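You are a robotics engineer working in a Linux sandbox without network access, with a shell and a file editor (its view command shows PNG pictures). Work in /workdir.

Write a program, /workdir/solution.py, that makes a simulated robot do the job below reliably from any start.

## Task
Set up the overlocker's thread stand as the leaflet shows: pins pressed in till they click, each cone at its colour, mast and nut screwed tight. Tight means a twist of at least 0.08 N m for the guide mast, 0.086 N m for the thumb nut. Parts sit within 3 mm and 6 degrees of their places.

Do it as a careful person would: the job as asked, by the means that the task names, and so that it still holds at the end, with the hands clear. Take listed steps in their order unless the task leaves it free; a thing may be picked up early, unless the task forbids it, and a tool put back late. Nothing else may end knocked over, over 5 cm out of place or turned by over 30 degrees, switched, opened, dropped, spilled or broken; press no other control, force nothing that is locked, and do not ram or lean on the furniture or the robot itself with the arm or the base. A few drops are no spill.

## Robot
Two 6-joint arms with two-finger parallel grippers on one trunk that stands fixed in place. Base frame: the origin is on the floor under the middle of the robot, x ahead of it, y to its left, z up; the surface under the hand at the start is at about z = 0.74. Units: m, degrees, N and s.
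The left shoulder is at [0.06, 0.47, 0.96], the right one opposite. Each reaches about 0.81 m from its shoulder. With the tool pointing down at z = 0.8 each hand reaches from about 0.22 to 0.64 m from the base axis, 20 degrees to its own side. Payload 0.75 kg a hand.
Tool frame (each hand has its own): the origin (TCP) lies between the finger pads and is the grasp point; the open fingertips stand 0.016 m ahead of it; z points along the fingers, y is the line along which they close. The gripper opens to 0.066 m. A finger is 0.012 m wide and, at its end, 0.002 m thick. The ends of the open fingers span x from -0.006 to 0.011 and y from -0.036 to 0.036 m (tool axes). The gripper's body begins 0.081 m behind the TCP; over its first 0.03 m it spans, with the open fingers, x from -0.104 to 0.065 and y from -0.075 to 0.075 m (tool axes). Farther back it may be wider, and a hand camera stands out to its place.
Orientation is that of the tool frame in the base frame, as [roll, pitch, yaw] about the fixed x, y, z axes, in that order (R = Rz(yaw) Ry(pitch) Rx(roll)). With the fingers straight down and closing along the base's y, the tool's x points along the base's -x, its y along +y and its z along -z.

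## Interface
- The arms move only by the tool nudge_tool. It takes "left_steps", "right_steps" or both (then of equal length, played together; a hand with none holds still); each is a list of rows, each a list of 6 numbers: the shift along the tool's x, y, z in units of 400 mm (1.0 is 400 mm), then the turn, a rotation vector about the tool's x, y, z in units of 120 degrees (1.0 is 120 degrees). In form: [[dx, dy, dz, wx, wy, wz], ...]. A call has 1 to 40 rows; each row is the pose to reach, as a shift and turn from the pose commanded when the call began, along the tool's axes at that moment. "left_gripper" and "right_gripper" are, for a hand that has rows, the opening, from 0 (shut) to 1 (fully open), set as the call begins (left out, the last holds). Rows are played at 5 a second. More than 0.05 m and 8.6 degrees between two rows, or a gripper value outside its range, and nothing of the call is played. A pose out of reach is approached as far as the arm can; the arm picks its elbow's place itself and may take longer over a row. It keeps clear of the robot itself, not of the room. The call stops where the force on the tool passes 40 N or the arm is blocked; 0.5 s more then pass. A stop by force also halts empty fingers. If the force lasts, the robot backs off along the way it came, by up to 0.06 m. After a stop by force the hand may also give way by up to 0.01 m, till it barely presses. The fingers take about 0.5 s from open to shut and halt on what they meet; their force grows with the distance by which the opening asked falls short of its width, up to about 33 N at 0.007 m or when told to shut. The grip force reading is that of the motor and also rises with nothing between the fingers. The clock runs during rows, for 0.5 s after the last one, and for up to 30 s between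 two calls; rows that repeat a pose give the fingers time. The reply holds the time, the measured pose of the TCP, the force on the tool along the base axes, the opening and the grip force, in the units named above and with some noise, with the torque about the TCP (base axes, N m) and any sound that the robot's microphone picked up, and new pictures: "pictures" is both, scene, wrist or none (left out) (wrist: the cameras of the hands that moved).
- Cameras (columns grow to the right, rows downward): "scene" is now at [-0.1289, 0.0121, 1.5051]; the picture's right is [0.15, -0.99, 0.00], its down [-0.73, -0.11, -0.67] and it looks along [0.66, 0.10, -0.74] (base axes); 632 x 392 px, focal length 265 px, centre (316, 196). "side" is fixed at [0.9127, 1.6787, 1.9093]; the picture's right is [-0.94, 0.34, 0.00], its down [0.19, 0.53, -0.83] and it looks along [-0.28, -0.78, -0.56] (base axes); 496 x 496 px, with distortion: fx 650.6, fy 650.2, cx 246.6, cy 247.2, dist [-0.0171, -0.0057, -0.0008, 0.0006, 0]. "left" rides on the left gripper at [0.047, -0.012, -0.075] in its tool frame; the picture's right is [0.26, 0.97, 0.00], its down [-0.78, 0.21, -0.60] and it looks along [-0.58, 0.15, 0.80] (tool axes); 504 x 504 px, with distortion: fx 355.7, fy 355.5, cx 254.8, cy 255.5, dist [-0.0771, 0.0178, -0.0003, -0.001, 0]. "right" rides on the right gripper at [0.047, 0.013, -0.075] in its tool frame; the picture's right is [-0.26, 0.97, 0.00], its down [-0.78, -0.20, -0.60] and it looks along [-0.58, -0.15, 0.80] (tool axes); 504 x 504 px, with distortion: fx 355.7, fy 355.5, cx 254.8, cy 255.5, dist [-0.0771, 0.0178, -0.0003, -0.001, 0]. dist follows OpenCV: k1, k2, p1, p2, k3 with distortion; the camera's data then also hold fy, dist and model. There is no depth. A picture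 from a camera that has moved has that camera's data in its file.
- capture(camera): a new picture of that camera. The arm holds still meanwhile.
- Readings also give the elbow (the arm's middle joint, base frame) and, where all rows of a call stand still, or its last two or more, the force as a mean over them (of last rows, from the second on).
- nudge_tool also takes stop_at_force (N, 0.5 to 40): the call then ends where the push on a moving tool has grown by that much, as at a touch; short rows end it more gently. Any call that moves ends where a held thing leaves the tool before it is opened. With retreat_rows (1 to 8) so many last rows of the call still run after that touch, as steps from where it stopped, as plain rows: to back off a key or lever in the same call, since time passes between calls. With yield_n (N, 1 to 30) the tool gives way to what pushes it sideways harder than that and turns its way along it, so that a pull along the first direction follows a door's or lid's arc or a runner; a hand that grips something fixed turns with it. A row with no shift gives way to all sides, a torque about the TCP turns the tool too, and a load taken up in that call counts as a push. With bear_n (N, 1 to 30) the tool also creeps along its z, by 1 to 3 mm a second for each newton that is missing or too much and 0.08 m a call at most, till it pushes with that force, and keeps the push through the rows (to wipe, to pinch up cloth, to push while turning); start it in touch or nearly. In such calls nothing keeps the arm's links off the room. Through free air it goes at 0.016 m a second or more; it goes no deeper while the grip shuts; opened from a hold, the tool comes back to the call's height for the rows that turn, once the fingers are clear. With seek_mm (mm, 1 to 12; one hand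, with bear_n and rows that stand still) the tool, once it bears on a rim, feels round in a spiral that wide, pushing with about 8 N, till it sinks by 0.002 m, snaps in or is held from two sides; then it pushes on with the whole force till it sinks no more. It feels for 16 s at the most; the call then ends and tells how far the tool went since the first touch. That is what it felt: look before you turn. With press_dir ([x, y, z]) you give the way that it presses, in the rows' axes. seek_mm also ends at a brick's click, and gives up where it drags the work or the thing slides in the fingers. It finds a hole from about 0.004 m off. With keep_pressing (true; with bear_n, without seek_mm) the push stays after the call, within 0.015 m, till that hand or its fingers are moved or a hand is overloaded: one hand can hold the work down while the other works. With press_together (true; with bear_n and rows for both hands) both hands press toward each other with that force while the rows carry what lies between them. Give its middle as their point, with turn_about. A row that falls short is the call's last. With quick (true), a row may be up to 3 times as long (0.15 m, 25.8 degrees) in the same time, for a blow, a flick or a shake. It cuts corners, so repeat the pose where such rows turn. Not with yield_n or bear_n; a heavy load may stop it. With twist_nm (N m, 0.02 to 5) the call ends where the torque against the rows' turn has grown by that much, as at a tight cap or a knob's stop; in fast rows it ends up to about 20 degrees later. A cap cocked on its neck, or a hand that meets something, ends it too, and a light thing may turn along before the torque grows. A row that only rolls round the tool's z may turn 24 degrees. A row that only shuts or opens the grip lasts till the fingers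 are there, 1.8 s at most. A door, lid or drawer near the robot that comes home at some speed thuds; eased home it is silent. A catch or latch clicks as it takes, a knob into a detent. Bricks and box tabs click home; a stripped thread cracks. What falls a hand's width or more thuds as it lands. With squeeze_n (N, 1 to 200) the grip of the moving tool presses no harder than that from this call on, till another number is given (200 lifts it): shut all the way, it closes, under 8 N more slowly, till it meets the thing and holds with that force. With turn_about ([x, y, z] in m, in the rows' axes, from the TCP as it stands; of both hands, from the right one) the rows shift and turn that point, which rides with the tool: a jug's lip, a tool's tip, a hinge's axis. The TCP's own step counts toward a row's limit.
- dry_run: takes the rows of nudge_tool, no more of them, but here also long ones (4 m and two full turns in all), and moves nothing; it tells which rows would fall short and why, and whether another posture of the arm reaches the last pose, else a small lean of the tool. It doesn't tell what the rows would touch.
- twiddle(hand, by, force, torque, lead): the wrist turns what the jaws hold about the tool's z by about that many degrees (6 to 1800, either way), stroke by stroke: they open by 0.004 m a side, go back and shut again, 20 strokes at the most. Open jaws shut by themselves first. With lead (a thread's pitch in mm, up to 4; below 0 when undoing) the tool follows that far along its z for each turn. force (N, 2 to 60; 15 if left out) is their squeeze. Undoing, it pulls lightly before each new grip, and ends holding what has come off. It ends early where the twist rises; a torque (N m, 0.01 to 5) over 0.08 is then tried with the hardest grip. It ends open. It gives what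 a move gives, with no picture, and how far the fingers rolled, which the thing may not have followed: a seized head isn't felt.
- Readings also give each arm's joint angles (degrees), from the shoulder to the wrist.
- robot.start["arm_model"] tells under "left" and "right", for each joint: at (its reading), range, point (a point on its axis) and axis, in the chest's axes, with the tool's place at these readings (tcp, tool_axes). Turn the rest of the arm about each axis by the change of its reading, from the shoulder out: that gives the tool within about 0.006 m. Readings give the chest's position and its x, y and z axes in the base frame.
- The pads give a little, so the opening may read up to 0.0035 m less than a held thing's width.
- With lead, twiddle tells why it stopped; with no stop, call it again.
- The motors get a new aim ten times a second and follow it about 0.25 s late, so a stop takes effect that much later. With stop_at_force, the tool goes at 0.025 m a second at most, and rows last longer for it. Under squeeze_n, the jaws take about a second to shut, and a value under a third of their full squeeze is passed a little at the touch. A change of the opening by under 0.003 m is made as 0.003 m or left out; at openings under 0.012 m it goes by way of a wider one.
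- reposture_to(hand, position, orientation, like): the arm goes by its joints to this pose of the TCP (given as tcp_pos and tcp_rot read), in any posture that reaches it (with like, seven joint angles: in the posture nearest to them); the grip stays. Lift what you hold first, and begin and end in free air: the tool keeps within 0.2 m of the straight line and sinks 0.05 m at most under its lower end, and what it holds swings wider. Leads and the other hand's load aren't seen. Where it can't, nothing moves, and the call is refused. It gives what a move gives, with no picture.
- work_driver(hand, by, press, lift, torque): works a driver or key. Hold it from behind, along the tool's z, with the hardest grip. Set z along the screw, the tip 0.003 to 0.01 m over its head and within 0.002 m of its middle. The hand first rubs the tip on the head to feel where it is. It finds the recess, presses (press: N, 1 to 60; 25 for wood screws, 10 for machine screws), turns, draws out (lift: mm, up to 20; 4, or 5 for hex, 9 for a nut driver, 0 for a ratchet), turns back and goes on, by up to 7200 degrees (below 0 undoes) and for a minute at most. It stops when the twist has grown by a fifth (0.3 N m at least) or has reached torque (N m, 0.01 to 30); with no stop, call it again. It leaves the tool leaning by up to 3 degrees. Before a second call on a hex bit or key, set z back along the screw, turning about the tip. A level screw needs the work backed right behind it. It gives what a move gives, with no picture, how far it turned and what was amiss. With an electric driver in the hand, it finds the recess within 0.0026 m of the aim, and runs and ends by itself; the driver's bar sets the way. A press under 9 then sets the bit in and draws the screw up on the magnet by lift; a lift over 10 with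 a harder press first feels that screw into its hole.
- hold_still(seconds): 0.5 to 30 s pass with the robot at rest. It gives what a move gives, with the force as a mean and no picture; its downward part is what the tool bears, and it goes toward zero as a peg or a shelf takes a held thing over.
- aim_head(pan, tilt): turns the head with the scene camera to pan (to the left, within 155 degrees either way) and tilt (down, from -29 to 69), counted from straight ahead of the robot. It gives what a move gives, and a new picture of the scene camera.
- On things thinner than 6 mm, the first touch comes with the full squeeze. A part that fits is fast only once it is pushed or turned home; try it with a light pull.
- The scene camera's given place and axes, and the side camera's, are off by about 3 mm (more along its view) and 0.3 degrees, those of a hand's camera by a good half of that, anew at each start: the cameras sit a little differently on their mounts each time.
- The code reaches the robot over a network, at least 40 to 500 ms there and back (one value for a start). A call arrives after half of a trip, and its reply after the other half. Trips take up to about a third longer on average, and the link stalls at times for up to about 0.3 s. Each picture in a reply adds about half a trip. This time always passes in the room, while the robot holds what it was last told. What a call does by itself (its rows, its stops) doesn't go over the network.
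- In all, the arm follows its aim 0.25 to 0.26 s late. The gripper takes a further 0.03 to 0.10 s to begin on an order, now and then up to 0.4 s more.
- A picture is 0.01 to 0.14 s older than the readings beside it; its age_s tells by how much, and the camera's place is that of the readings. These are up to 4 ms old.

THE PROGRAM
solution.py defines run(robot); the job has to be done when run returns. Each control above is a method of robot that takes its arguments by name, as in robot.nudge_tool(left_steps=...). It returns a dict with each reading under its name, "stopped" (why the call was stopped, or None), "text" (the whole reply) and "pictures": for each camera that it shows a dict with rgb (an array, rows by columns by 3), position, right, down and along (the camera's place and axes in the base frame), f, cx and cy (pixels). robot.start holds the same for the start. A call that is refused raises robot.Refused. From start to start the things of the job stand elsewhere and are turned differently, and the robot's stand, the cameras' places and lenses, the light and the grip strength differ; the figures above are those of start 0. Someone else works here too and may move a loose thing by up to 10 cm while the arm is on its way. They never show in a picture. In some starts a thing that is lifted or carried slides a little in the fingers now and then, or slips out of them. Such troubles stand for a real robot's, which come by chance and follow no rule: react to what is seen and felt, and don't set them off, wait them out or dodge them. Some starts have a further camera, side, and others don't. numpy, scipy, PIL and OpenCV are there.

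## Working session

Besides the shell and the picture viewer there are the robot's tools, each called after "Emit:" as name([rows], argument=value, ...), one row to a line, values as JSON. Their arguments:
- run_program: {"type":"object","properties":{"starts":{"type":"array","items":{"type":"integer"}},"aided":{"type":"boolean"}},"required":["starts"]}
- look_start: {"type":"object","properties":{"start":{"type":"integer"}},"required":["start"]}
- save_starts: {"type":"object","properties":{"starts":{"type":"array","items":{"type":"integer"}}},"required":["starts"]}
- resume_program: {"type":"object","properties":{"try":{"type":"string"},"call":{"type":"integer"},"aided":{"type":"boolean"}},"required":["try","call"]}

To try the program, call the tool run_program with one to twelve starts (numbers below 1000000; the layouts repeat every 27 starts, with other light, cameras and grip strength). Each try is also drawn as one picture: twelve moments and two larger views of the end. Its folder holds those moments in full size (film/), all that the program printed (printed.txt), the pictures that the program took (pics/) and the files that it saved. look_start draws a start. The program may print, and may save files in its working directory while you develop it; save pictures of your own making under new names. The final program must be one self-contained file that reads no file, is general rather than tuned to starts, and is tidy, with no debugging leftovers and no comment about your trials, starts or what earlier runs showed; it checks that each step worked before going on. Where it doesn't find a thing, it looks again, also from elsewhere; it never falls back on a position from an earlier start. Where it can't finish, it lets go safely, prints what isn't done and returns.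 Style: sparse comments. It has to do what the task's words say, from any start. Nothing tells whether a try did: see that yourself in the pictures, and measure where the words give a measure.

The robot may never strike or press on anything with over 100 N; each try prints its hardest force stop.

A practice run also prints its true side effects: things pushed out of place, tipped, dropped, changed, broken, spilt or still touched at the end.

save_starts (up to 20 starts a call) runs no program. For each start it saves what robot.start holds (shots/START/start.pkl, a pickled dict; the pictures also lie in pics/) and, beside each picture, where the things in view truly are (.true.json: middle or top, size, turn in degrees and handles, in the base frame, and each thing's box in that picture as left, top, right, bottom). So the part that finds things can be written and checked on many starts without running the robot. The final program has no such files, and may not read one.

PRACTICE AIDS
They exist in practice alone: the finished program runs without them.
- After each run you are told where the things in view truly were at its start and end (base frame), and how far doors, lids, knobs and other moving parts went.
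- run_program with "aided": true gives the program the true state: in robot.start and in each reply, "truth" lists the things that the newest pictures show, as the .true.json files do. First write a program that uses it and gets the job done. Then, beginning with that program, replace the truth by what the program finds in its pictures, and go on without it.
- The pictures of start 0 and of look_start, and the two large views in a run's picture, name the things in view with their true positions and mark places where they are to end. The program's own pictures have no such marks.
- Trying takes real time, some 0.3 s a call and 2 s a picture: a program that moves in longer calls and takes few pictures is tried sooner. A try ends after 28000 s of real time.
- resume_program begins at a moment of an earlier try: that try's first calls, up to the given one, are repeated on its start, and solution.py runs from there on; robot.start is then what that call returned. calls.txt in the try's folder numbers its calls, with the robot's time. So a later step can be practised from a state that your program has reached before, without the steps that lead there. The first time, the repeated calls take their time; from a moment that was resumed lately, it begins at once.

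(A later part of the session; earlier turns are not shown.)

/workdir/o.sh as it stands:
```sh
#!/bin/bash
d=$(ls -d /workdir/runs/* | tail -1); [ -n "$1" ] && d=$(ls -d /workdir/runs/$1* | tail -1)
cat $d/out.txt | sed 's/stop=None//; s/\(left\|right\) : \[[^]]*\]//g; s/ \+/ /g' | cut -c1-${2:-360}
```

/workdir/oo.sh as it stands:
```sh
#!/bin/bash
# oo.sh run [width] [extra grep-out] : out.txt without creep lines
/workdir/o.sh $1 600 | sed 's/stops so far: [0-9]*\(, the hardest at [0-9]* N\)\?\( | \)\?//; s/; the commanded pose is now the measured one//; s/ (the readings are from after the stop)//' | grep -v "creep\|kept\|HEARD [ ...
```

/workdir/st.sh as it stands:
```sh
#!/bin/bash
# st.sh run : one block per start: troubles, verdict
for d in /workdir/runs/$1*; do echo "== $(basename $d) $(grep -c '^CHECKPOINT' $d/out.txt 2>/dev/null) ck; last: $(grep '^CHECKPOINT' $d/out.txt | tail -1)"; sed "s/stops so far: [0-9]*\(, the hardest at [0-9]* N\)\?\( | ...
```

```bash
cd /workdir; ./st.sh 054 200 14; python3 tools/tries.py '054*' pin,mast,holder,cone,guide,nut | grep -v "^  "
```

```text
== 054_start17 21 ck; last: CHECKPOINT check 903 2004.0
DONE 2004.0
JUDGE h0,-0,0/0 h-1,1,0/0 h0,0,0/0 h1,1,0/0 m-0,1,0/0 c-1,-0,-0/0 c0,-0,-0/0 c1,1,-0/0 c2,1,-0/0 p-0,1,0/0 p-0,1,0/0 p0,-1,0/0 p0,-0,0/0 g-1,0,-0/0y0 n-0,1,-0/0
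== 054_start19 25 ck; last: CHECKPOINT check 1147 3072.1
    HEARD 33 stopped in row 6 (left hand): the held thing left the tool
TROUBLE bring the base into reach : the holder has slipped out of the fingers @ shift_base/set_aside/put_down/bring/move/follow/play/<genexpr>/send 34
TROUBLE bring the base into reach : something is in the fingers' way @ shift_base/drag/close_in 139
TROUBLE put cone 3 of 4 in its place : the place of the green cone is not where it was @ mount/thread 771
    HEARD 853 stopped in row 7 (right hand): the held thing left the tool
TROUBLE put cone 4 of 4 in its place : the yellow cone has slipped out of the fingers @ mount/fetch/pick/line/follow/play/<genexpr>/send 854
DONE 3072.1
JUDGE h0,-0,0/0 h-0,1,0/0 h0,-1,0/0 h0,0,0/0 m0,0,0/0 c-1,1,-0/0 c0,0,-0/0 c1,-1,-0/0 c-1,-1,-0/0 p0,0,0/0 p-0,1,0/0 p0,-0,0/0 p0,-1,0/0 g-0,1,-0/0y0 n0,0,-0/0
== 054_start23 21 ck; last: CHECKPOINT check 1096 2439.7
DONE 2439.7
JUDGE h0,-0,0/0 h0,-0,0/0 h0,0,0/0 h0,0,0/0 m1,0,0/0 c0,1,-0/0 c1,1,-0/0 c1,-1,-0/0 c0,-1,-0/0 p0,-0,0/0 p0,-0,0/0 p0,1,0/0 p0,0,0/0 g-1,1,-0/0y0 n1,0,-0/0
== 054_start24 21 ck; last: CHECKPOINT check 974 2374.3
DONE 2374.3
JUDGE h0,-1,0/0 h0,1,0/0 h1,-0,0/0 h0,1,0/0 m1,0,0/0 c1,1,-0/0 c-0,2,-0/0 c1,-0,-0/0 c0,0,-0/0 p0,-1,0/0 p0,1,1/0 p0,1,0/0 p1,-0,0/0 g-1,0,-0/0y-2 n1,0,-0/0
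== 054_start26 21 ck; last: CHECKPOINT check 883 2098.6
DONE 2098.6
JUDGE h0,-1,0/0 h0,-0,0/0 h-1,-0,0/0 h0,-1,0/0 m-1,-0,0/0 c0,0,-0/0 c0,1,-0/0 c0,1,-0/0 c-1,1,-0/0 p0,-1,0/0 p0,-1,0/0 p0,-0,0/0 p0,-0,0/0 g-0,-0,-0/0y0 n-1,-1,-0/0
== 054_start29 23 ck; last: CHECKPOINT check 942 2413.6
TROUBLE put holder 1 of 4 in its place : the holder can't be brought to its place @ mount/thread/bring 329
TROUBLE put holder 1 of 4 in its place : the holder can't be brought to its place @ mount/thread/bring 371
DONE 2413.6
JUDGE h1,-0,0/0 h-1,-1,0/0 h-1,1,0/0 h-1,0,0/0 m-1,0,0/0 c1,-1,-0/0 c-0,-0,-0/0 c-1,0,-0/0 c0,1,-0/0 p-0,-0,0/0 p-0,-0,0/0 p-1,-1,0/0 p-1,1,0/0 g-2,0,-0/0y-2 n-1,0,-0/0
== 054_start30 21 ck; last: CHECKPOINT check 917 2198.6
DONE 2198.6
JUDGE h1,1,0/0 h-1,-0,0/0 h-0,-1,0/0 h1,0,0/0 m-1,1,0/0 c1,1,-0/0 c1,1,-0/0 c0,0,-0/0 c1,1,-0/0 p-0,1,0/0 p-1,1,0/0 p-1,0,0/0 p-1,1,0/0 g-1,1,-0/0y0 n-1,1,-0/0
== 054_start36 24 ck; last: CHECKPOINT check 1149 2779.8
TROUBLE put pin 1 of 4 in its place : the pin has jammed @ mount 257
TROUBLE put holder 4 of 4 in its place : the holder is not where it was @ mount/fetch/pick/grasp 645
TROUBLE put nut 1 of 1 in its place : something is in the fingers' way @ mount/fetch/pick/grasp/close_in 890
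DONE 2779.8
JUDGE h-0,-1,0/0 h1,-0,0/0 h-0,-1,0/0 h1,1,0/0 m-0,-1,0/0 c1,-3,-0/0 c1,-1,-0/0 c1,-0,-0/0 c-0,-0,-0/0 p-0,-0,1/0 p1,-0,0/0 p-0,-1,0/0 p-0,-1,0/0 g0,-0,-0/0y2 n-0,-1,-0/0
== 054_start40 21 ck; last: CHECKPOINT check 937 2177.4
DONE 2177.4
JUDGE h-0,0,0/0 h0,1,0/0 h0,-0,0/0 h0,-0,0/0 m0,0,0/0 c0,1,-0/0 c-1,0,-0/0 c0,-0,-0/0 c-1,-1,-0/0 p1,0,0/0 p0,0,0/0 p0,1,0/0 p0,1,0/0 g-0,1,-0/0y-2 n0,0,-0/0
pin 40 ok 37 first tries 37 34 control miss med 0.26 80% 0.40 early stop 0
mast 14 ok 9 first tries 9 7 control miss med 0.20 80% 0.31 early stop 0
holder 37 ok 36 first tries 36 35 control miss med 0.20 80% 0.39 early stop 0
cone 39 ok 36 first tries 36 34 control miss med 0.59 80% 1.12 early stop 0
guide 10 ok 10 first tries 9 9 control miss med 0.15 80% 0.20 early stop 0
nut 9 ok 9 first tries 9 9 control miss med 0.17 80% 0.24 early stop 0
```

```bash
cd /workdir; cp -r src bak/src_054; ./oo.sh 054_start29 170 "anchor\|sits" | sed -n '/STEP put holder 1/,/CHECKPOINT holder1/p' | head -40; echo; ./oo.sh 054_start36 170 "anchor" | sed -n '/STEP put pin 1/,/CHECKPOINT pin1/p' | head -50
```

```text
STEP put holder 1 of 4 in its place
fetch holder 2 [12.5] 842.3
pick holder right tilt 45 (63, (0.94), ([ 0.54, -0.1 , -0.17]), 'T:0.5,-0.9,z0.3,tilt0/0.0') None
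 gripped 0.0372 15.8 [ 0.28 -1.12 -0.95]
TROUBLE put holder 1 of 4 in its place : the holder can't be brought to its place @ mount/thread/bring 329
RECOVER
put away holder 1.4 [ 0.32 -0.1 0.74]
 held 49 0.89 [-0.12 -0.04 0.17] [-0.03 0. 0. ] T:1.4,-0.8,z-0.0,tilt0/0.3
 base found 812 0.99 [-0.12 0.03 -0.04]
stock [('holder', [305.0, 181.0, 740.0], 0), ('holder', [547.0, 496.0, 740.0], 0), ('holder', [298.0, 292.0, 740.0], 0), ('holder', [320.0, -101.0, 740.0], 0), ('yellow c
CHECKPOINT rec359 359 975.7
STEP put holder 1 of 4 in its place
fetch holder 2 [12.3] 975.7
pick holder right tilt 45 (61, (0.91), ([ 0.27, -0.07, -0.25]), 'T:1.3,-1.3,z0.5,tilt0/0.0') None
 gripped 0.0372 16.1 [-0.74 -0.53 -1.49]
TROUBLE put holder 1 of 4 in its place : the holder can't be brought to its place @ mount/thread/bring 371
RECOVER
put away holder 2.3 [ 0.34 -0.09 0.74]
 held 49 0.89 [ 0.02 -0.03 0.04] [ 0.06 0.13 -0. ] T:1.3,-1.5,z0.0,tilt0/0.2
 base found 785 0.99 [ 0.16 -0.1 -0.01]
stock [('holder', [305.0, 181.0, 740.0], 0), ('holder', [547.0, 497.0, 741.0], 0), ('holder', [298.0, 292.0, 740.0], 0), ('holder', [344.0, -92.0, 739.0], 0), ('yellow co
CHECKPOINT rec400 400 1111.3
STEP put holder 1 of 4 in its place
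fetch holder 2 [13.2] 1111.3
pick holder right tilt 45 (61, (0.91), ([ 0.74, -0.07, -0.11]), 'T:1.1,-1.5,z0.7,tilt0/0.0') None
 gripped 0.037 15.7 [-0.86 -2.46 -0.45]
 held 81 0.65 [-0.05 -0.4 0.43] [ 0.12 0.42 -0. ] T:-0.2,-0.1,z-0.3,tilt0/0.2
 peek 15.1
 lean 59 0.79 [0.22 0.22] [ 0.19 -0.03] T:-0.1,-0.0,z-0.1,tilt0/0.2
 try [-0.37 -0.33 -4.92] [4.9 4.5 1.9]
 held 90 0.73 [-0.12 -0.31 0.49] [-0.23 0.03 0.01] T:-0.0,0.2,z-0.1,tilt1/0.8
 in [-1.15 -1.22 -6.92] [5.8 2.8 2.3]
 down [-0.35 -0.62 0.72] [-5. -5.8 5.5]
 left holder T:-1.1,-1.2,z-0.0,tilt0/0.0
CHECKPOINT holder1 441 1241.6

STEP put pin 1 of 4 in its place
fetch pin 1 [1.0] 543.1
pick pin left tilt 25 (63, (0.86), ([-1.31, 0.44, 0.21]), 'T:-1.1,0.6,z0.0,tilt0/0.1') None
 gripped 0.0065 32.7 [ 0.16 -0.23 -0.08]
 held 65 0.75 [ 0.41 0.57 -0.22] [-0.39 0.03 -0.01] T:-0.3,-0.6,z-0.3,tilt1/1.0
 try [ 0.03 -0. -3.83] [ 4.7 -9. 1.5]
 press 3.0 [-0.23 -2.01 4.42] [ 1.05 -1.53] [-4.9 11.3 -1.2]
 press 5.5 [ 0.67 -3.44 3.95] [ 1.21 -0.13] [ 2.5 -3.5 2.4]
 press 8.0 [ 0.68 -3.25 3.61] [0.74 2.28] [ 3.8 -10.1 9.7]
 press 10.5 [ 0.24 -1.04 3.67] [0.27 4.56] [ 5.5 -12. 14.6]
 press 13.0 [ 0.47 -0.66 3.62] [0.1 5.28] [ 5.4 -11.5 18.1]
 press 15.5 [0.87 1.05 3.05] [-0.23 5.74] [-0.1 -1.9 18.9]
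 press 18.0 [0.39 1.49 2.9 ] [-0.84 5.01] [-1.3 2.5 20.4]
 press 20.5 [0.52 1.35 2.29] [-1.12 3.96] [-0.1 1.4 24. ]
 held 59 0.68 [ 0.2 -1.91 -0.09] [-1.01 -0.18 -0.04] T:-1.0,-1.0,z1.6,tilt5/4.3
TROUBLE put pin 1 of 4 in its place : the pin has jammed @ mount 257
RECOVER
 base found 439 0.99 [-0.25 -0.37 -0.03]
CHECKPOINT rec264 264 689.4
STEP put pin 1 of 4 in its place
 held 62 0.72 [-0.04 1.01 1.59] [0.88 0.26 0.02] T:-0.3,0.1,z-0.5,tilt1/1.1
 try [ 0.18 0.23 -3.57] [ 1.9 -1.3 4.5]
 press 3.0 [ 0.02 0.32 -3.03] [-0.1 -0.03] [-0.1 -0.9 5.1]
 press 5.5 [-0.58 0.95 -5.11] [-0.11 -0.26] [-0.5 0. 6.9]
 press 8.0 [-1.06 1.33 -8.35] [ 0.3 -0.92] [ 1.7 -1.9 10.3]
 HEARD 291 heard: snap
 press 10.5 [ -1.24 1.8 -10.12] [ 1.04 -1.85] [-2.1 2.6 12.5]
 sits pin 68 0.7 [-0. -0.16 -0.16] [-1.62 -0.75 -0. ] T:-1.0,-0.2,z0.2,tilt2/1.8
 left pin T:-1.6,0.9,z-0.0,tilt2/0.0
CHECKPOINT pin1 295 768.3
```

```bash
cd /workdir; for s in 36 19; do grep -B12 "in the fingers' way" runs/054_start$s/out.txt | cut -c1-170; done; python3 tools/tries.py '054*' mast,pin v | grep -v "^  " | awk '{print}' | cut -c1-140 | grep -v " 0 \[.*-[34]\.[0-9]* *\] [0-9]*$"; grep -h "  left .* cone" runs/054*/out.txt | sed 's/.*T://; s/,z.*//' | tr '\n' ' '
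```

```text
    anchor right 31 0.48 [0.34 0.03 0.  ]
  sits guide 146 0.82 [0.4  0.73 0.37] [-0.49  0.12  0.66] T:-0.2,-1.2,z0.6,tilt6/5.9 yaw1
    kept 72
  left guide T:0.4,-0.7,z1.2,tilt6/6.3 yaw1
CHECKPOINT guide1 882 2209.3
STEP put nut 1 of 1 in its place
fetch nut 0 [1.0] 2209.3
pick nut left tilt 25 (54, np.float64(0.79), array([ 0.55, -0.16,  0.02]), 'T:0.3,-0.8,z0.3,tilt0/0.0') None
    kept 73
      creep [ 2.16 -3.83 -8.6 ] 0.0 [-6.7 14.5  2.7]
      creep [ 2.13 -2.93 -4.3 ] 0.0 [-1.6  3.2  3.8]
      creep [ 0.93 -0.63 -4.77] 1.3 [-7.6 16.8  3.3]
TROUBLE put nut 1 of 1 in its place : something is in the fingers' way @ mount/fetch/pick/grasp/close_in 890
  gripped 0.0446 12.9 [-0.83 -1.5  -0.28]
  held 83 0.8 [-0.17 -0.28 -0.16] [ 0.05 -0.54 -0.  ] T:-2.9,0.7,z-1.0,tilt0/0.7
    kept 10
      creep [-1.38 -0.4  -7.98] 0.0 [-8.9 -1.8  1.9]
      creep [ 0.49 -0.12 -4.75] 0.0 [3.8 1.6 1.4]
      creep [ 0.37 -0.   -1.88] 0.0 [-7.8 -0.9  1.8]
      creep [ 0.04  0.09 -0.07] 0.1 [ 5.3 -0.4  8.2]
drag 6.4 right [-0.26  0.02 -0.  ] 20
  base 100 0.99 [-0.19 -0.03  0.21 -0.56 -0.19  1.37]
      creep [ 0.94  2.16 -9.09] 0.0 [-15.1  -9.9   3.5]
      creep [ 0.75  2.07 -6.18] 0.2 [5.9 4.4 2.5]
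      creep [-0.81  0.54 -9.89] 5.3 [-17.1 -11.7   3.4]
TROUBLE bring the base into reach : something is in the fingers' way @ shift_base/drag/close_in 139
mast 14 ok 9 first tries 9 7 control miss med 0.20 80% 0.31 early stop 0
start23 0 [-0.13 -0.15 -1.23] [ 0.1 -0.3 -1.4] [ 0.11  0.14 -0.52] 15
start23 1 [-0.01 -0.07 -0.98] [-0.3  0.5 -1. ] [ 0.11 -0.17 -0.96] 18
start23 2 [-0.25 -0.06 -0.98] [-0.8 -0.1 -0.4] [ 0.17  0.58 -0.88] 22
start23 3 [ 0.05  0.19 -1.06] [-0.3  0.1 -0.8] [-0.06  0.05 -0.11] 15
start23 4 [ 0.11 -0.18 -1.19] [-0.  -0.  -0.2] [ 0.1   0.48 -4.08] 21
start24 0 [ 0.28 -0.09 -1.35] [ 0.9 -0.6 -0.1] [-0.74  0.73 -5.93] 17
start40 0 [-0.09 -0.04 -1.21] [-0.3 -0.1 -0.5] [0.04 0.13 0.26] 18
start40 1 [ 0.08  0.08 -1.32] [-0.  -0.1 -0.6] [-0.75  0.43 -4.08] 10
pin 40 ok 37 first tries 37 34 control miss med 0.26 80% 0.40 early stop 0
start23 0 [ 0.01  0.39 -1.09] [-0.5 -0.2 -1. ] [ 0.12 -1.09 -2.99] 28
start24 0 [ 0.13  0.22 -1.39] [0.9 0.5 0.4] [-0.27 -0.17 -5.42] 17
start36 0 [-0.1   0.08 -1.14] [-0.8 -0.7 -0.3] [ 0.13 -0.09  0.07] 19
start36 1 [ 0.26  0.13 -1.54] [-0.1 -0.9  0.1] [ 0.07  0.04 -3.52] 21
start36 0 [-0.02  0.   -1.54] [-0.2 -0.5  0.5] [ 0.16 -0.1  -0.88] 25
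start36 1 [-0.02  0.11 -2.53] [-0.5 -0.4 -0.3] [ 0.06  0.09 -3.63] 21
start40 0 [-0.16  0.18 -0.91] [-0.1 -0.  -0.5] [ 0.9  -1.25 -2.5 ] 17
start40 1 [ 0.15 -0.06 -1.48] [ 0.1  0.2 -0.4] [-0.67  1.1  -4.44] 15
1.5,1.4 -0.0,0.3 0.5,0.2 -2.0,-0.8 0.7,-1.9 1.2,1.2 -0.4,-0.8 0.0,-0.7 1.4,-0.1 1.2,0.1 -0.0,1.3 -0.2,0.6 1.6,-0.1 1.9,1.1 0.0,-0.7 0.2,-0.4 -0.7,1.9 0.3,1.6 0.3,2.4 0.3,1.1 0.0,0.7 -1.1,-0.2 -0.2,-0.2 1.6,-0.1 1.0,0.8 1.1,0.1 0.3,1.4 1.5,1.7 -0.2,-2.6 0.1,-0.6 -0.6,-1.1 -0.2,-0.1 0.6,-0.2 0.6,-0.8 -0.5,0.3 0.5,0.8 
```

```bash
cd /workdir; grep -h "  sits .* cone" runs/054*/out.txt | sed 's/  sits [a-z]* cone //' | cut -c1-100 | awk '{printf "%s  ##  ", $0; if (NR%2==0) print ""}'; echo; for s in 36; do ./oo.sh 054_start$s 150 "anchor" | grep -A12 "STEP put cone" | grep "try\|down\|sits\|left \|held"; done; grep -h -B9 "  down" runs/054_start36/out.txt | tail -42 | grep "creep\|down"
```

```text
151 0.85 [0.51 1.89 0.79] [-0.01  0.12 -0.  ] T:0.9,-0.5,z-0.8,tilt0/0.1  ##  142 0.9 [0.38 0.02 0.68] [-0.12  0.06 -0.  ] T:-0.4,0.2,z-0.7,tilt0/0.1  ##  
181 0.87 [0.58 0.95 1.23] [ 0.44 -0.03 -0.  ] T:-0.1,-0.3,z-1.2,tilt0/0.4  ##  203 0.89 [ 0.05 -0.19  0.88] [ 0.23 -0.27 -0.  ] T:-1.8,-0.4,z-0.9,tilt0/0.4  ##  
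185 0.91 [ 0.57 -0.74  0.8 ] [ 0.    0.16 -0.  ] T:-0.0,-1.2,z-0.8,tilt0/0.2  ##  157 0.91 [1.02 1.   1.34] [ 0.16  0.09 -0.  ] T:0.1,0.3,z-1.3,tilt0/0.2  ##  
104 0.2 [-1.2   0.59 -5.49] [ 0.39  3.16 -0.01] T:139.4,10.8,z-16.4,tilt0/3.2  ##  114 0.26 [ 0.2   1.33 -5.72] [ 3.51 -3.04  0.01] T:27.3,71.1,z5.9,tilt0/4.6  ##  
186 0.9 [-0.42 -0.03  0.82] [ 0.06  0.26 -0.  ] T:-0.2,-0.7,z-0.8,tilt0/0.3  ##  89 0.18 [ 0.71  0.65 -8.1 ] [-0.12  1.57  0.  ] T:21.0,66.5,z8.1,tilt0/1.6  ##  
191 0.88 [ 0.36 -0.22  1.12] [ 0.13 -0.28 -0.  ] T:-0.1,-0.3,z-1.1,tilt0/0.3  ##  189 0.9 [0.73 0.08 0.81] [-0.01  0.21  0.  ] T:0.4,-0.2,z-0.8,tilt0/0.2  ##  
171 0.9 [1.02 0.96 0.98] [0.26 0.12 0.  ] T:0.0,-0.6,z-1.0,tilt0/0.3  ##  186 0.88 [0.64 1.24 0.94] [-0.09 -0.03  0.  ] T:-0.6,0.0,z-0.9,tilt0/0.1  ##  
191 0.89 [0.22 0.43 1.02] [ 0.28  0.01 -0.  ] T:-0.5,0.4,z-1.0,tilt0/0.3  ##  191 0.87 [0.34 0.09 0.73] [-0.02 -0.11 -0.  ] T:1.4,-0.2,z-0.7,tilt0/0.1  ##  
133 0.9 [1.23 0.83 0.79] [0.15 0.03 0.  ] T:0.6,0.4,z-0.8,tilt0/0.2  ##  195 0.91 [-0.27  0.23  0.64] [ 0.14 -0.09  0.  ] T:0.4,-0.8,z-0.6,tilt0/0.2  ##  
193 0.9 [0.36 0.49 0.91] [ 0.1  -0.02 -0.  ] T:-0.1,-0.8,z-0.9,tilt0/0.1  ##  165 0.91 [0.03 0.64 0.98] [-0.01 -0.14 -0.  ] T:-0.6,1.2,z-1.0,tilt0/0.1  ##  
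187 0.89 [0.17 0.87 0.73] [ 0.17 -0.15  0.01] T:0.2,0.9,z-0.7,tilt0/0.2  ##  188 0.88 [0.11 1.92 0.64] [ 0.21 -0.12  0.01] T:0.3,0.6,z-0.6,tilt0/0.2  ##  
188 0.87 [0.86 1.29 0.56] [ 0.24 -0.28  0.  ] T:-0.3,0.0,z-0.6,tilt0/0.4  ##  186 0.85 [ 0.47 -0.24  0.67] [ 0.13 -0.07  0.  ] T:-0.4,1.1,z-0.7,tilt0/0.1  ##  
151 0.89 [-0.72 -0.54  0.78] [ 0.15 -0.03  0.  ] T:-0.4,0.5,z-0.8,tilt0/0.2  ##  189 0.89 [-0.08 -0.11  0.87] [ 0.23 -0.27 -0.  ] T:0.1,0.1,z-0.9,tilt0/0.4  ##  
197 0.89 [1.94 0.98 0.75] [ 0.08 -0.11 -0.  ] T:-0.2,-1.0,z-0.7,tilt0/0.1  ##  196 0.91 [0.41 0.76 1.1 ] [ 0.21 -0.02  0.  ] T:0.6,0.3,z-1.1,tilt0/0.2  ##  
164 0.87 [-0.2   0.69  1.15] [ 0.42 -0.13  0.  ] T:1.5,-0.2,z-1.2,tilt0/0.4  ##  157 0.89 [0.51 0.84 0.94] [ 0.02 -0.26  0.  ] T:0.0,0.6,z-0.9,tilt0/0.3  ##  
174 0.84 [0.44 1.93 0.83] [-0.16 -0.05  0.01] T:1.1,-0.4,z-0.8,tilt0/0.2  ##  199 0.9 [ 0.04 -1.41  0.53] [ 0.01 -0.04 -0.  ] T:-0.2,-1.2,z-0.5,tilt0/0.0  ##  
189 0.88 [ 0.37 -0.06  0.79] [-0.01 -0.07  0.  ] T:-0.2,-0.6,z-0.8,tilt0/0.1  ##  184 0.9 [ 0.3  -0.43  0.64] [ 0.02 -0.04  0.  ] T:-0.8,-0.7,z-0.6,tilt0/0.0  ##  
181 0.89 [0.01 0.26 0.53] [ 0.14 -0.23  0.  ] T:-0.0,-0.3,z-0.5,tilt0/0.3  ##  176 0.89 [0.35 0.22 0.62] [-0.01 -0.    0.  ] T:0.2,-0.5,z-0.6,tilt0/0.0  ##  
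175 0.9 [-0.5  -0.14  0.85] [0.05 0.1  0.  ] T:1.0,-0.6,z-0.8,tilt0/0.1  ##  184 0.88 [-0.18  0.6   0.79] [-0.2  -0.05  0.  ] T:-0.2,-0.5,z-0.8,tilt0/0.2  ##  
194 0.88 [0.5  1.13 0.73] [-0.13 -0.06  0.01] T:0.0,-0.5,z-0.7,tilt0/0.1  ##  
 held 149 0.68 [ 0.3 1.01 -0.04] [ 0.36 -0.41 0.01] T:-0.7,-0.6,z-0.1,tilt1/0.9
 try [ 0.57 -0.52 -3.78] [1.9 4. 3.5]
 down [-0.44 -1.4 1.09] [-0.6 -2.4 3.2]
 sits yellow cone 199 0.9 [ 0.04 -1.41 0.53] [ 0.01 -0.04 -0. ] T:-0.2,-1.2,z-0.5,tilt0/0.0
 left yellow cone T:-0.2,-2.6,z0.0,tilt0/0.0
 held 148 0.69 [-0.05 -0.2 0.26] [ 0.01 -0.23 0.03] T:0.1,-0.5,z0.1,tilt0/0.5
 try [ 0.01 -0.14 -3.74] [ 0. -0.5 -0.3]
 down [ 0.36 -0.15 1.43] [2.6 5. 0.1]
 sits red cone 189 0.88 [ 0.37 -0.06 0.79] [-0.01 -0.07 0. ] T:-0.2,-0.6,z-0.8,tilt0/0.1
 left red cone T:0.1,-0.6,z0.0,tilt0/0.0
 held 141 0.66 [-0.24 -0.28 0.46] [-0.17 -0.23 0.07] T:0.1,-0.8,z-0.2,tilt1/0.6
 try [-0.47 -0.6 -3.51] [ -5.9 -13. -2.3]
 down [ 0.03 -0.8 1.4 ] [1.9 5.3 2.8]
 sits green cone 184 0.9 [ 0.3 -0.43 0.64] [ 0.02 -0.04 0. ] T:-0.8,-0.7,z-0.6,tilt0/0.0
 left green cone T:-0.6,-1.1,z0.0,tilt0/0.0
 held 142 0.65 [-0.15 -0.13 0.12] [0.18 0.11 0.01] T:-0.7,-0.7,z-0.7,tilt0/0.2
 try [-0.48 -0.13 -3.51] [3.7 4.4 1.9]
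 down [-0.4 0.2 1.47] [ 0. -1. 3.8]
 sits blue cone 181 0.89 [0.01 0.26 0.53] [ 0.14 -0.23 0. ] T:-0.0,-0.3,z-0.5,tilt0/0.3
 left blue cone T:-0.2,-0.1,z0.0,tilt0/0.0
pick guide left tilt 0 (161, (0.81), ([-0.12, -0.04, -0.37]), 'T:-1.1,-0.4,z0.7,tilt0/0.4 yaw151') None
      creep [-0.01  0.14  3.74] 1.8 [ 0.  -0.5 -0.3]
      creep [-0.49  1.66 -7.65] 0.0 [1.4 3.  3.2]
      creep [-0.34  2.15 -2.61] 0.0 [-0.7 -0.9  3.4]
      creep [-1.4  -0.94 -1.19] 0.6 [ -6.4 -12.2   0.5]
      creep [-0.43  0.09 -0.52] 1.0 [-3.6 -6.5 -0.5]
      creep [-0.43  0.09 -0.52] 1.5 [ 2.2  5.1 -0.4]
      creep [-0.36  0.15 -0.43] 1.8 [2.6 5.  0.1]
  down [ 0.36 -0.15  1.43] [2.6 5.  0.1]
      creep [0.44 0.36 2.33] 0.5 [2.6 5.8 2.7]
      creep [ 0.34 -0.77  3.06] 1.4 [2.3 4.9 2.8]
      creep [0.47 0.6  3.51] 1.7 [ -5.9 -13.   -2.3]
      creep [-0.62 -0.92 -9.37] 0.0 [1.2 3.  2.5]
      creep [-0.16  0.51 -5.15] 0.0 [-2.  -6.2  3. ]
      creep [-0.39  0.47 -2.53] 0.0 [ -5.5 -15.5   0.4]
      creep [-0.53 -0.33 -2.17] 1.6 [-1.9 -5.5  1.4]
      creep [-0.03  0.8  -0.4 ] 1.7 [1.9 5.3 2.8]
  down [ 0.03 -0.8   1.4 ] [1.9 5.3 2.8]
      creep [-0.44  0.02 -3.03] 3.0 [-6.5 -7.2 -0.3]
      creep [ 0.47  0.02 -0.32] 2.0 [3.7 3.3 1.2]
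      creep [0.05 0.17 1.27] 2.2 [4.5 4.  2.8]
      creep [0.48 0.13 3.51] 1.7 [3.7 4.4 1.9]
      creep [-1.39  0.07 -7.83] 0.0 [2.7 3.  2.3]
      creep [-0.13  0.94 -3.76] 0.0 [-5.1 -5.4  1.8]
      creep [ 0.74  0.3  -1.23] 0.0 [3.7 2.8 3. ]
      creep [ 0.4  -0.2  -0.47] 0.5 [ 0.  -1.   3.8]
  down [-0.4   0.2   1.47] [ 0.  -1.   3.8]
      creep [ 0.4  -0.39 -8.53] 0.0 [  9.  -10.6   0.1]
      creep [-0.22  0.13 -7.43] 1.9 [ 10.5 -11.9   3.5]
      creep [-0.11 -0.1  -3.01] 0.0 [ 12.  -13.    3.4]
      creep [-0.02 -0.03 -1.01] 0.0 [ 11.5 -13.9   3.5]
      creep [ 0.08 -0.05 -1.02] 1.0 [ 10.6 -12.3   2.3]
      creep [-0.05  0.16 -0.95] 1.9 [  8.7 -10.6   4.2]
      creep [-0.28  0.1   0.36] 1.3 [ 10.6 -12.6   4.1]
  down [ 0.28 -0.1   0.64] [ 10.6 -12.6   4.1]
```

```bash
cd /workdir && wc -l src/*.py && cat build.sh && cat src/a_geom.py src/b_arm.py
```

```text
   122 src/a_geom.py
   223 src/b_arm.py
   223 src/c_view.py
   164 src/d_parts.py
   121 src/dev.py
   217 src/e_find.py
   189 src/f_plan.py
   103 src/g_hands.py
   353 src/h_room.py
   366 src/i_handle.py
   285 src/j_job.py
  2366 total
#!/bin/bash
# no args: final (lines ending in #D stripped); args: dev build with experiment files
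cd /workdir
if [ -z "$1" ]; then cat src/[a-z]_*.py | grep -v '#D$' > solution.py; else cat src/[a-z]_*.py src/dev.py "$@" > solution.py; fi
python3 -m py_compile solution.py && rm -rf __pycache__
"""Sets up an overlocker's thread stand in the leaflet's order, with two arms and their hand cameras."""
from collections import Counter, namedtuple
from copy import copy
from functools import partial
from itertools import product

import cv2
import numpy as np
from scipy.spatial import ConvexHull
from scipy.spatial.transform import Rotation

TABLE = 0.74
UP = np.array([0.0, 0.0, 1.0])
RAD = np.pi / 180


class Trouble(Exception):
    """A step did not work."""


# ---------------------------------------------------------------- geometry

def rx(a):
    c, s = np.cos(a), np.sin(a)
    return np.array([[1, 0, 0], [0, c, -s], [0, s, c]])


def ry(a):
    c, s = np.cos(a), np.sin(a)
    return np.array([[c, 0, s], [0, 1, 0], [-s, 0, c]])


def rz(a):
    c, s = np.cos(a), np.sin(a)
    return np.array([[c, -s, 0], [s, c, 0], [0, 0, 1]])


def turn(w):
    return cv2.Rodrigues(np.asarray(w, float))[0]


def turn_of(R):
    return Rotation.from_matrix(R).as_rotvec()


def cross(a, b):
    a, b = np.asarray(a), np.asarray(b)
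    return a[..., [1, 2, 0]] * b[..., [2, 0, 1]] - a[..., [2, 0, 1]] * b[..., [1, 2, 0]]


def norm(v):
    return np.linalg.norm(v, axis=-1)


def unit(v):
    v = np.asarray(v, float)
    return v / (norm(v)[..., None] + 1e-12)


def level(v):
    return unit(np.multiply(v, [1, 1, 0]))


def first(option):
    return option[0]


def wrap(a):
    return (a + np.pi) % (2 * np.pi) - np.pi


class Pose:
    def __init__(self, p=(0, 0, 0), R=None):
        self.p = np.array(p, float)
        self.R = np.eye(3) if R is None else R

    def __matmul__(self, other):
        return Pose(self.p + self.R @ other.p, self.R @ other.R)

    def __call__(self, points):
        return np.asarray(points, float) @ self.R.T + self.p

    def inv(self):
        return Pose(-self.R.T @ self.p, self.R.T)

    def moved(self, shift, w=None):
        return Pose(self.p + shift, self.R if w is None else turn(w) @ self.R)

    def to(self, other):
        """Shift and turn, in the outer axes, that lead to the other pose."""
        return np.r_[other.p - self.p, turn_of(other.R @ self.R.T)]

    def toward(self, other, share):
        d = self.to(other) * share
        return self.moved(d[:3], d[3:])

    @property
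    def axis(self):
        return self.R[:, 2]

    @property
    def yaw(self):
        return np.arctan2(self.R[1, 0], self.R[0, 0])

    @property
    def lean(self):
        return np.arccos(np.clip(self.R[2, 2], -1, 1))


def placed(pose, balls):
    return np.c_[pose(balls[:, :3]), balls[:, 3]]


def flat(x, y, yaw=0.0, z=TABLE):
    return Pose((x, y, z), rz(yaw))


def tool_axes(heading, tilt, roll=0.0):
    """Fingers down, raised by tilt toward the heading; at roll 0 the camera is on the lower side."""
    return rz(heading) @ ry(-tilt) @ np.diag([-1.0, 1.0, -1.0]) @ rz(roll)


# ---------------------------------------------------------------- arms

UPPER_ARM = np.array([0.05955, 0.0, 0.3])
FOREARM = 0.3
WRIST = 0.2
FLANGE = np.array([[0.0, 0, 1], [0, 1, 0], [-1, 0, 0]])
JOINT_LOW = np.array([-120, -70, 24, -150, -95, -170]) * RAD
JOINT_HIGH = np.array([120, 68, 160, 150, 118, 170]) * RAD
OPEN = 0.066
PAD = np.array([0.004, 0.0, 0.0135])
# Corners of a finger, with y counted from its tip; then the hand's body as boxes.
FINGER = np.array([(x, y, z) for z, xs, ys in ((0.016, (-0.001, 0.009), (0, 0.002)), (-0.03, (-0.022, 0.02), (0.005, 0.02)),
                                               (-0.042, (-0.029, 0.028), (0.006, 0.026)), (-0.075, (-0.029, 0.028), (0.006, 0.03)))
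                   for x in xs for y in ys])
BODY = np.array([[(-0.024, -0.075, -0.1), (0.024, 0.075, -0.072)], [(0.02, -0.028, -0.1), (0.066, 0.028, -0.066)],
                 [(-0.116, -0.028, -0.14), (-0.02, 0.028, -0.092)], [(-0.04, -0.032, -0.23), (0.03, 0.032, -0.09)]])
STIFFNESS = np.array([170, 120, 330, 80, 110, 12])
# Each joint's sag, its lag after a move and its dead band: a fixed part, and a part per metre of the hand's lever.
SAG = np.array([[0, -0.25, 0.29, 0, 0, 0], [0, 3.34, 0.29, 5.6, 3.4, 0]]) * RAD
FRICTION = np.array([[0.1, 0.28, 0.42, 0.13, 0.23, 0.19], [0, 1.72, 0, 0, 0, 0]]) * RAD
DEAD_BAND = np.array([[0.14, 0.4, 0.5, 0.13, 0.22, 0.19], [0, 1.8, 0, 0, 0, 0]]) * RAD
# Within its dead band a joint still creeps toward its command, with this time constant.
CREEP = np.array([11, 36, 8.5, 25, 10, 25])
# Calibration of an arm: joint offsets, then shift and turn of the camera, then of the arm's foot.
CAL_SPREAD = np.r_[np.array([0.5, 0.5, 0.6, 1.8, 1.8, 1.8]) * RAD,
                   [0.002] * 3, [0.2 * RAD] * 3, [0.002] * 3, [0.3 * RAD] * 3]


class Arm:
    """Kinematics of one arm. Joint angles are always as read; poses are true ones unless called read."""

    def __init__(self, name, start):
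        self.name = name
        self.side = 1 if name == "left" else -1
        self.shoulder = np.array(start["arm_model"][name]["point"][1]) + start["chest position"]
        self.shoulder = self.shoulder.round(3)
        self.cal = np.zeros(18)
        self.read(start)
        self.aim = self.chain(self.q)[0]
        self.mount = self.aim.inv() @ camera_pose(start["pictures"][name])
        self.bias, self.way, self.wound, self.unsure = np.zeros((2, 6)), np.zeros(6), np.zeros(6), True
        self.held = self.hold = self.drift = None
        self.failed = []
        self.wood = np.array([0.26, -0.36])

    def chain(self, q):
        """Nominal tool pose, and the joints' places and axes."""
        s = self.side
        R1 = rz(-s * q[0])
        R2 = R1 @ ry(q[1])
        R3 = R2 @ ry(q[2] - np.pi / 2)
        R4 = R3 @ rx(-s * q[3])
        R5 = R4 @ ry(q[4])
        R6 = R5 @ rx(-s * q[5])
        elbow = self.shoulder + R2 @ UPPER_ARM
        wrist = elbow + R3[:, 0] * FOREARM
        places = np.array([self.shoulder, self.shoulder, elbow, wrist, wrist, wrist])
        axes = np.array([-s * UP, R1[:, 1], R1[:, 1], -s * R3[:, 0], R4[:, 1], -s * R5[:, 0]])
        return Pose(wrist + R6[:, 0] * WRIST, R6 @ FLANGE), places, axes

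    def jacobian(self, q, point):
        _, places, axes = self.chain(q)
        return np.hstack([cross(axes, point - places), axes]).T

    def foot(self):
        return Pose(self.shoulder + self.cal[12:15], turn(self.cal[15:])) @ Pose(-self.shoulder)

    def pose(self, q=None):
        return self.foot() @ self.chain((self.q if q is None else q) + self.cal[:6])[0]

    def lens(self):
        return self.mount.moved(self.cal[6:9], self.cal[9:12])

    def camera(self, q=None):
        return self.pose(q) @ self.lens()

    def camera_jacobian(self, q):
        tool = self.pose(q)
        p = tool(self.lens().p)
        J = np.zeros((6, 18))
        J[:, :6] = self.jacobian(q + self.cal[:6], p)
        J[:3, 6:9] = J[3:, 9:12] = tool.R
        J[:3, 12:15] = J[3:, 15:] = np.eye(3)
        J[:3, 15:] = cross(np.eye(3), p - self.shoulder).T
        return J

    def solve(self, pose, near=None):
        """Joint angles that put the tool at the pose, or None."""
        pose = self.foot().inv() @ pose
        d = pose.p - pose.axis * WRIST - self.shoulder
        heading, out, far, upper = np.arctan2(d[1], d[0]), np.hypot(d[0], d[1]), norm(d), norm(UPPER_ARM)
        c = (upper ** 2 + far ** 2 - FOREARM ** 2) / (2 * upper * far)
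        if c >= 1:
            return None
        q1 = np.pi / 2 - np.arctan2(d[2], out) - np.arccos(c) - np.arctan2(UPPER_ARM[0], UPPER_ARM[2])
        elbow = ry(q1) @ UPPER_ARM
        dip = np.arctan2(elbow[2] - d[2], out - elbow[0])
        M = (rz(heading) @ ry(dip)).T @ pose.R @ FLANGE.T
        q3, q4, q5 = np.arctan2(M[1, 0], -M[2, 0]), np.arccos(np.clip(M[0, 0], -1, 1)), np.arctan2(M[0, 1], M[0, 2])
        s = self.side
        q = np.array([-s * heading, q1, dip + np.pi / 2 - q1, -s * q3, q4, -s * q5]) - self.cal[:6]
        if near is not None:
            q[[3, 5]] = near[[3, 5]] + wrap(q[[3, 5]] - near[[3, 5]])
        return q if (q > JOINT_LOW).all() and (q < JOINT_HIGH).all() else None

    def read(self, reply):
        """Takes in a reply; the rounded joint angles are sharpened with the tool's pose."""
        n = self.name
        q = np.delete(reply[n + "_joint angles"], 2) * RAD
        told = Pose(reply[n + "_tcp_pos"], Rotation.from_euler("xyz", reply[n + "_tcp_rot"], degrees=True).as_matrix())
        weight = np.r_[[3.5] * 3, [0.8] * 3]
        J = self.jacobian(q, told.p) * weight[:, None]
        self.q = q + np.linalg.solve(J.T @ J + np.eye(6), J.T @ (self.chain(q)[0].to(told) * weight))
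        self.opening = reply[n + "_opening"]
        self.force = np.array(reply[n + "_contact_force"])

    def heading(self, point):
        return np.arctan2(point[1] - self.shoulder[1], point[0] - self.shoulder[0])

    def aimed(self, point, heading, tilt, distance, roll=0.0, above=0.0):
        """Tool pose from which the camera sees the point at that distance, just clear of the fingertips."""
        R = tool_axes(heading, tilt, roll)
        sight = unit(np.array([0.0, 0.0, 0.016]) - self.mount.p + [0.03 + above, self.mount.p[1] * 0.6, 0])
        return Pose(point - R @ (self.mount.p + sight * distance), R)

    def line(self, goal, step=0.02, q=None):
        """Joint angles along a straight line to the goal, or None."""
        q = self.q if q is None else q
        start = self.pose(q)
        d = start.to(goal)
        n = int(max(norm(d[:3]) / step, norm(d[3:]) / (5 * RAD))) + 1
        path = []
        for k in range(1, n + 1):
            nxt = self.solve(start.toward(goal, k / n), q)
            if nxt is None or np.abs(nxt - q).max() > 25 * RAD:
                return None
            path.append(q := nxt)
        return path

    def sweep(self, goal, q=None, step=0.035):
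        """Joint angles along a straight line in joint space, easing in and out."""
        q = self.q if q is None else q
        places = np.array([self.chain(q + (goal - q) * k / 4)[0].p for k in range(5)])
        n = int(max(norm(np.diff(places, axis=0)).sum() / step, np.abs(goal - q).max() / (6.5 * RAD))) + 1
        if n > 2:
            share = np.cumsum(np.r_[0.5, np.ones(n - 1), 0.5]) / n
        else:
            share = np.arange(1, n + 1) / n
        return [q + (goal - q) * s for s in share]

    def lever(self, q):
        return -self.jacobian(q, self.chain(q)[0]([0, 0, -0.1]))[2]

    def band(self):
        return DEAD_BAND[0] + DEAD_BAND[1] * np.abs(self.lever(self.q))

    def lag(self, q, way):
        """How far the joints rest from their command, having last moved the given way."""
        lever = self.lever(q)
        return SAG[0] + SAG[1] * lever + self.bias[0] - way * (FRICTION[0] + FRICTION[1] * np.abs(lever) + self.bias[1])

    def led_by(self, shifts):
        """How far shifts of the commanded pose lead the joints."""
        return shifts @ np.linalg.inv(self.jacobian(self.q, self.pose().p)).T[:3]

    def shift_for(self, point, motion, way, seconds):
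        """The shift of the commanded pose that best gives a point of the tool this motion, most of all across the way."""
        band, J, best = self.band(), self.jacobian(self.q, self.pose()(point))[:3], np.zeros(3)
        for step in (0.001, 0.0002):
            shifts = best + lattice((X, 8 * step, step), (Y, 8 * step, step), (Z, 8 * step, step))[:, :3]
            led = self.wound + self.led_by(shifts)
            miss = (led - np.clip(led, -band, band) * np.exp(-seconds / CREEP)) @ J.T - motion
            jerk = np.clip((abs(led) - band) / (0.15 * RAD) + 0.7, 0, 1) @ (0.04 * RAD * norm(J.T)) ** 2
            best = shifts[np.argmin(norm(miss) ** 2 - 0.7 * (miss @ way) ** 2 + 0.002 * norm(shifts) ** 2 + jerk)]
        return best

    def give(self, q, force):
        """How far the joints must be led for the tool to push with this force."""
        return force @ self.jacobian(q, self.chain(q)[0].p)[:3] / STIFFNESS

    def lead(self, path):
        """Commands for a path, and which joints it moves."""
        steps = np.diff(np.vstack([self.q, path]), axis=0)
        moved = np.abs(steps).sum(0) > 0.04 * RAD
        commands = []
        for q, step in zip(path, steps):
            self.way = np.where(moved & (np.abs(step) > 1e-5), np.sign(step), self.way)
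            commands.append(q - self.lag(q, self.way))
        return commands, moved

    def learn(self, goal, moved):
        """Corrects the lag by where the joints came to rest."""
        miss = np.clip(self.q - goal, -1.5 * RAD, 1.5 * RAD) * moved
        self.bias[0] += miss * (1 if self.unsure else 0.4)
        self.bias[1] = np.clip(self.bias[1] - (0 if self.unsure else 0.1) * miss * self.way, -0.1 * RAD, 0.4 * RAD)
        self.unsure = False

    def lose_aim(self):
        """After a stop the robot takes the measured pose for the commanded one."""
        self.aim, self.unsure = self.chain(self.q)[0], True
        self.bias[0] = 0

    def rows(self, commands):
        """Rows for nudge_tool, with steps put in where two commands lie too far apart."""
        poses, last = [], self.aim
        for q in commands:
            pose = self.chain(q)[0]
            d = last.to(pose)
            n = int(max(norm(d[:3]) / 0.049, norm(d[3:]) / (8.4 * RAD))) + 1
            poses += [last.toward(pose, k / n) for k in range(1, n + 1)]
            last = pose
        return poses

    def steps(self, poses):
        rows = [self.aim.inv() @ pose for pose in poses]
        return [np.r_[r.p / 0.4, turn_of(r.R) / (120 * RAD)].tolist() for r in rows]


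def camera_pose(picture):
    u, _, v = np.linalg.svd(np.array([picture["right"], picture["down"], picture["along"]]).T)
    return Pose(picture["position"], u @ v)
```

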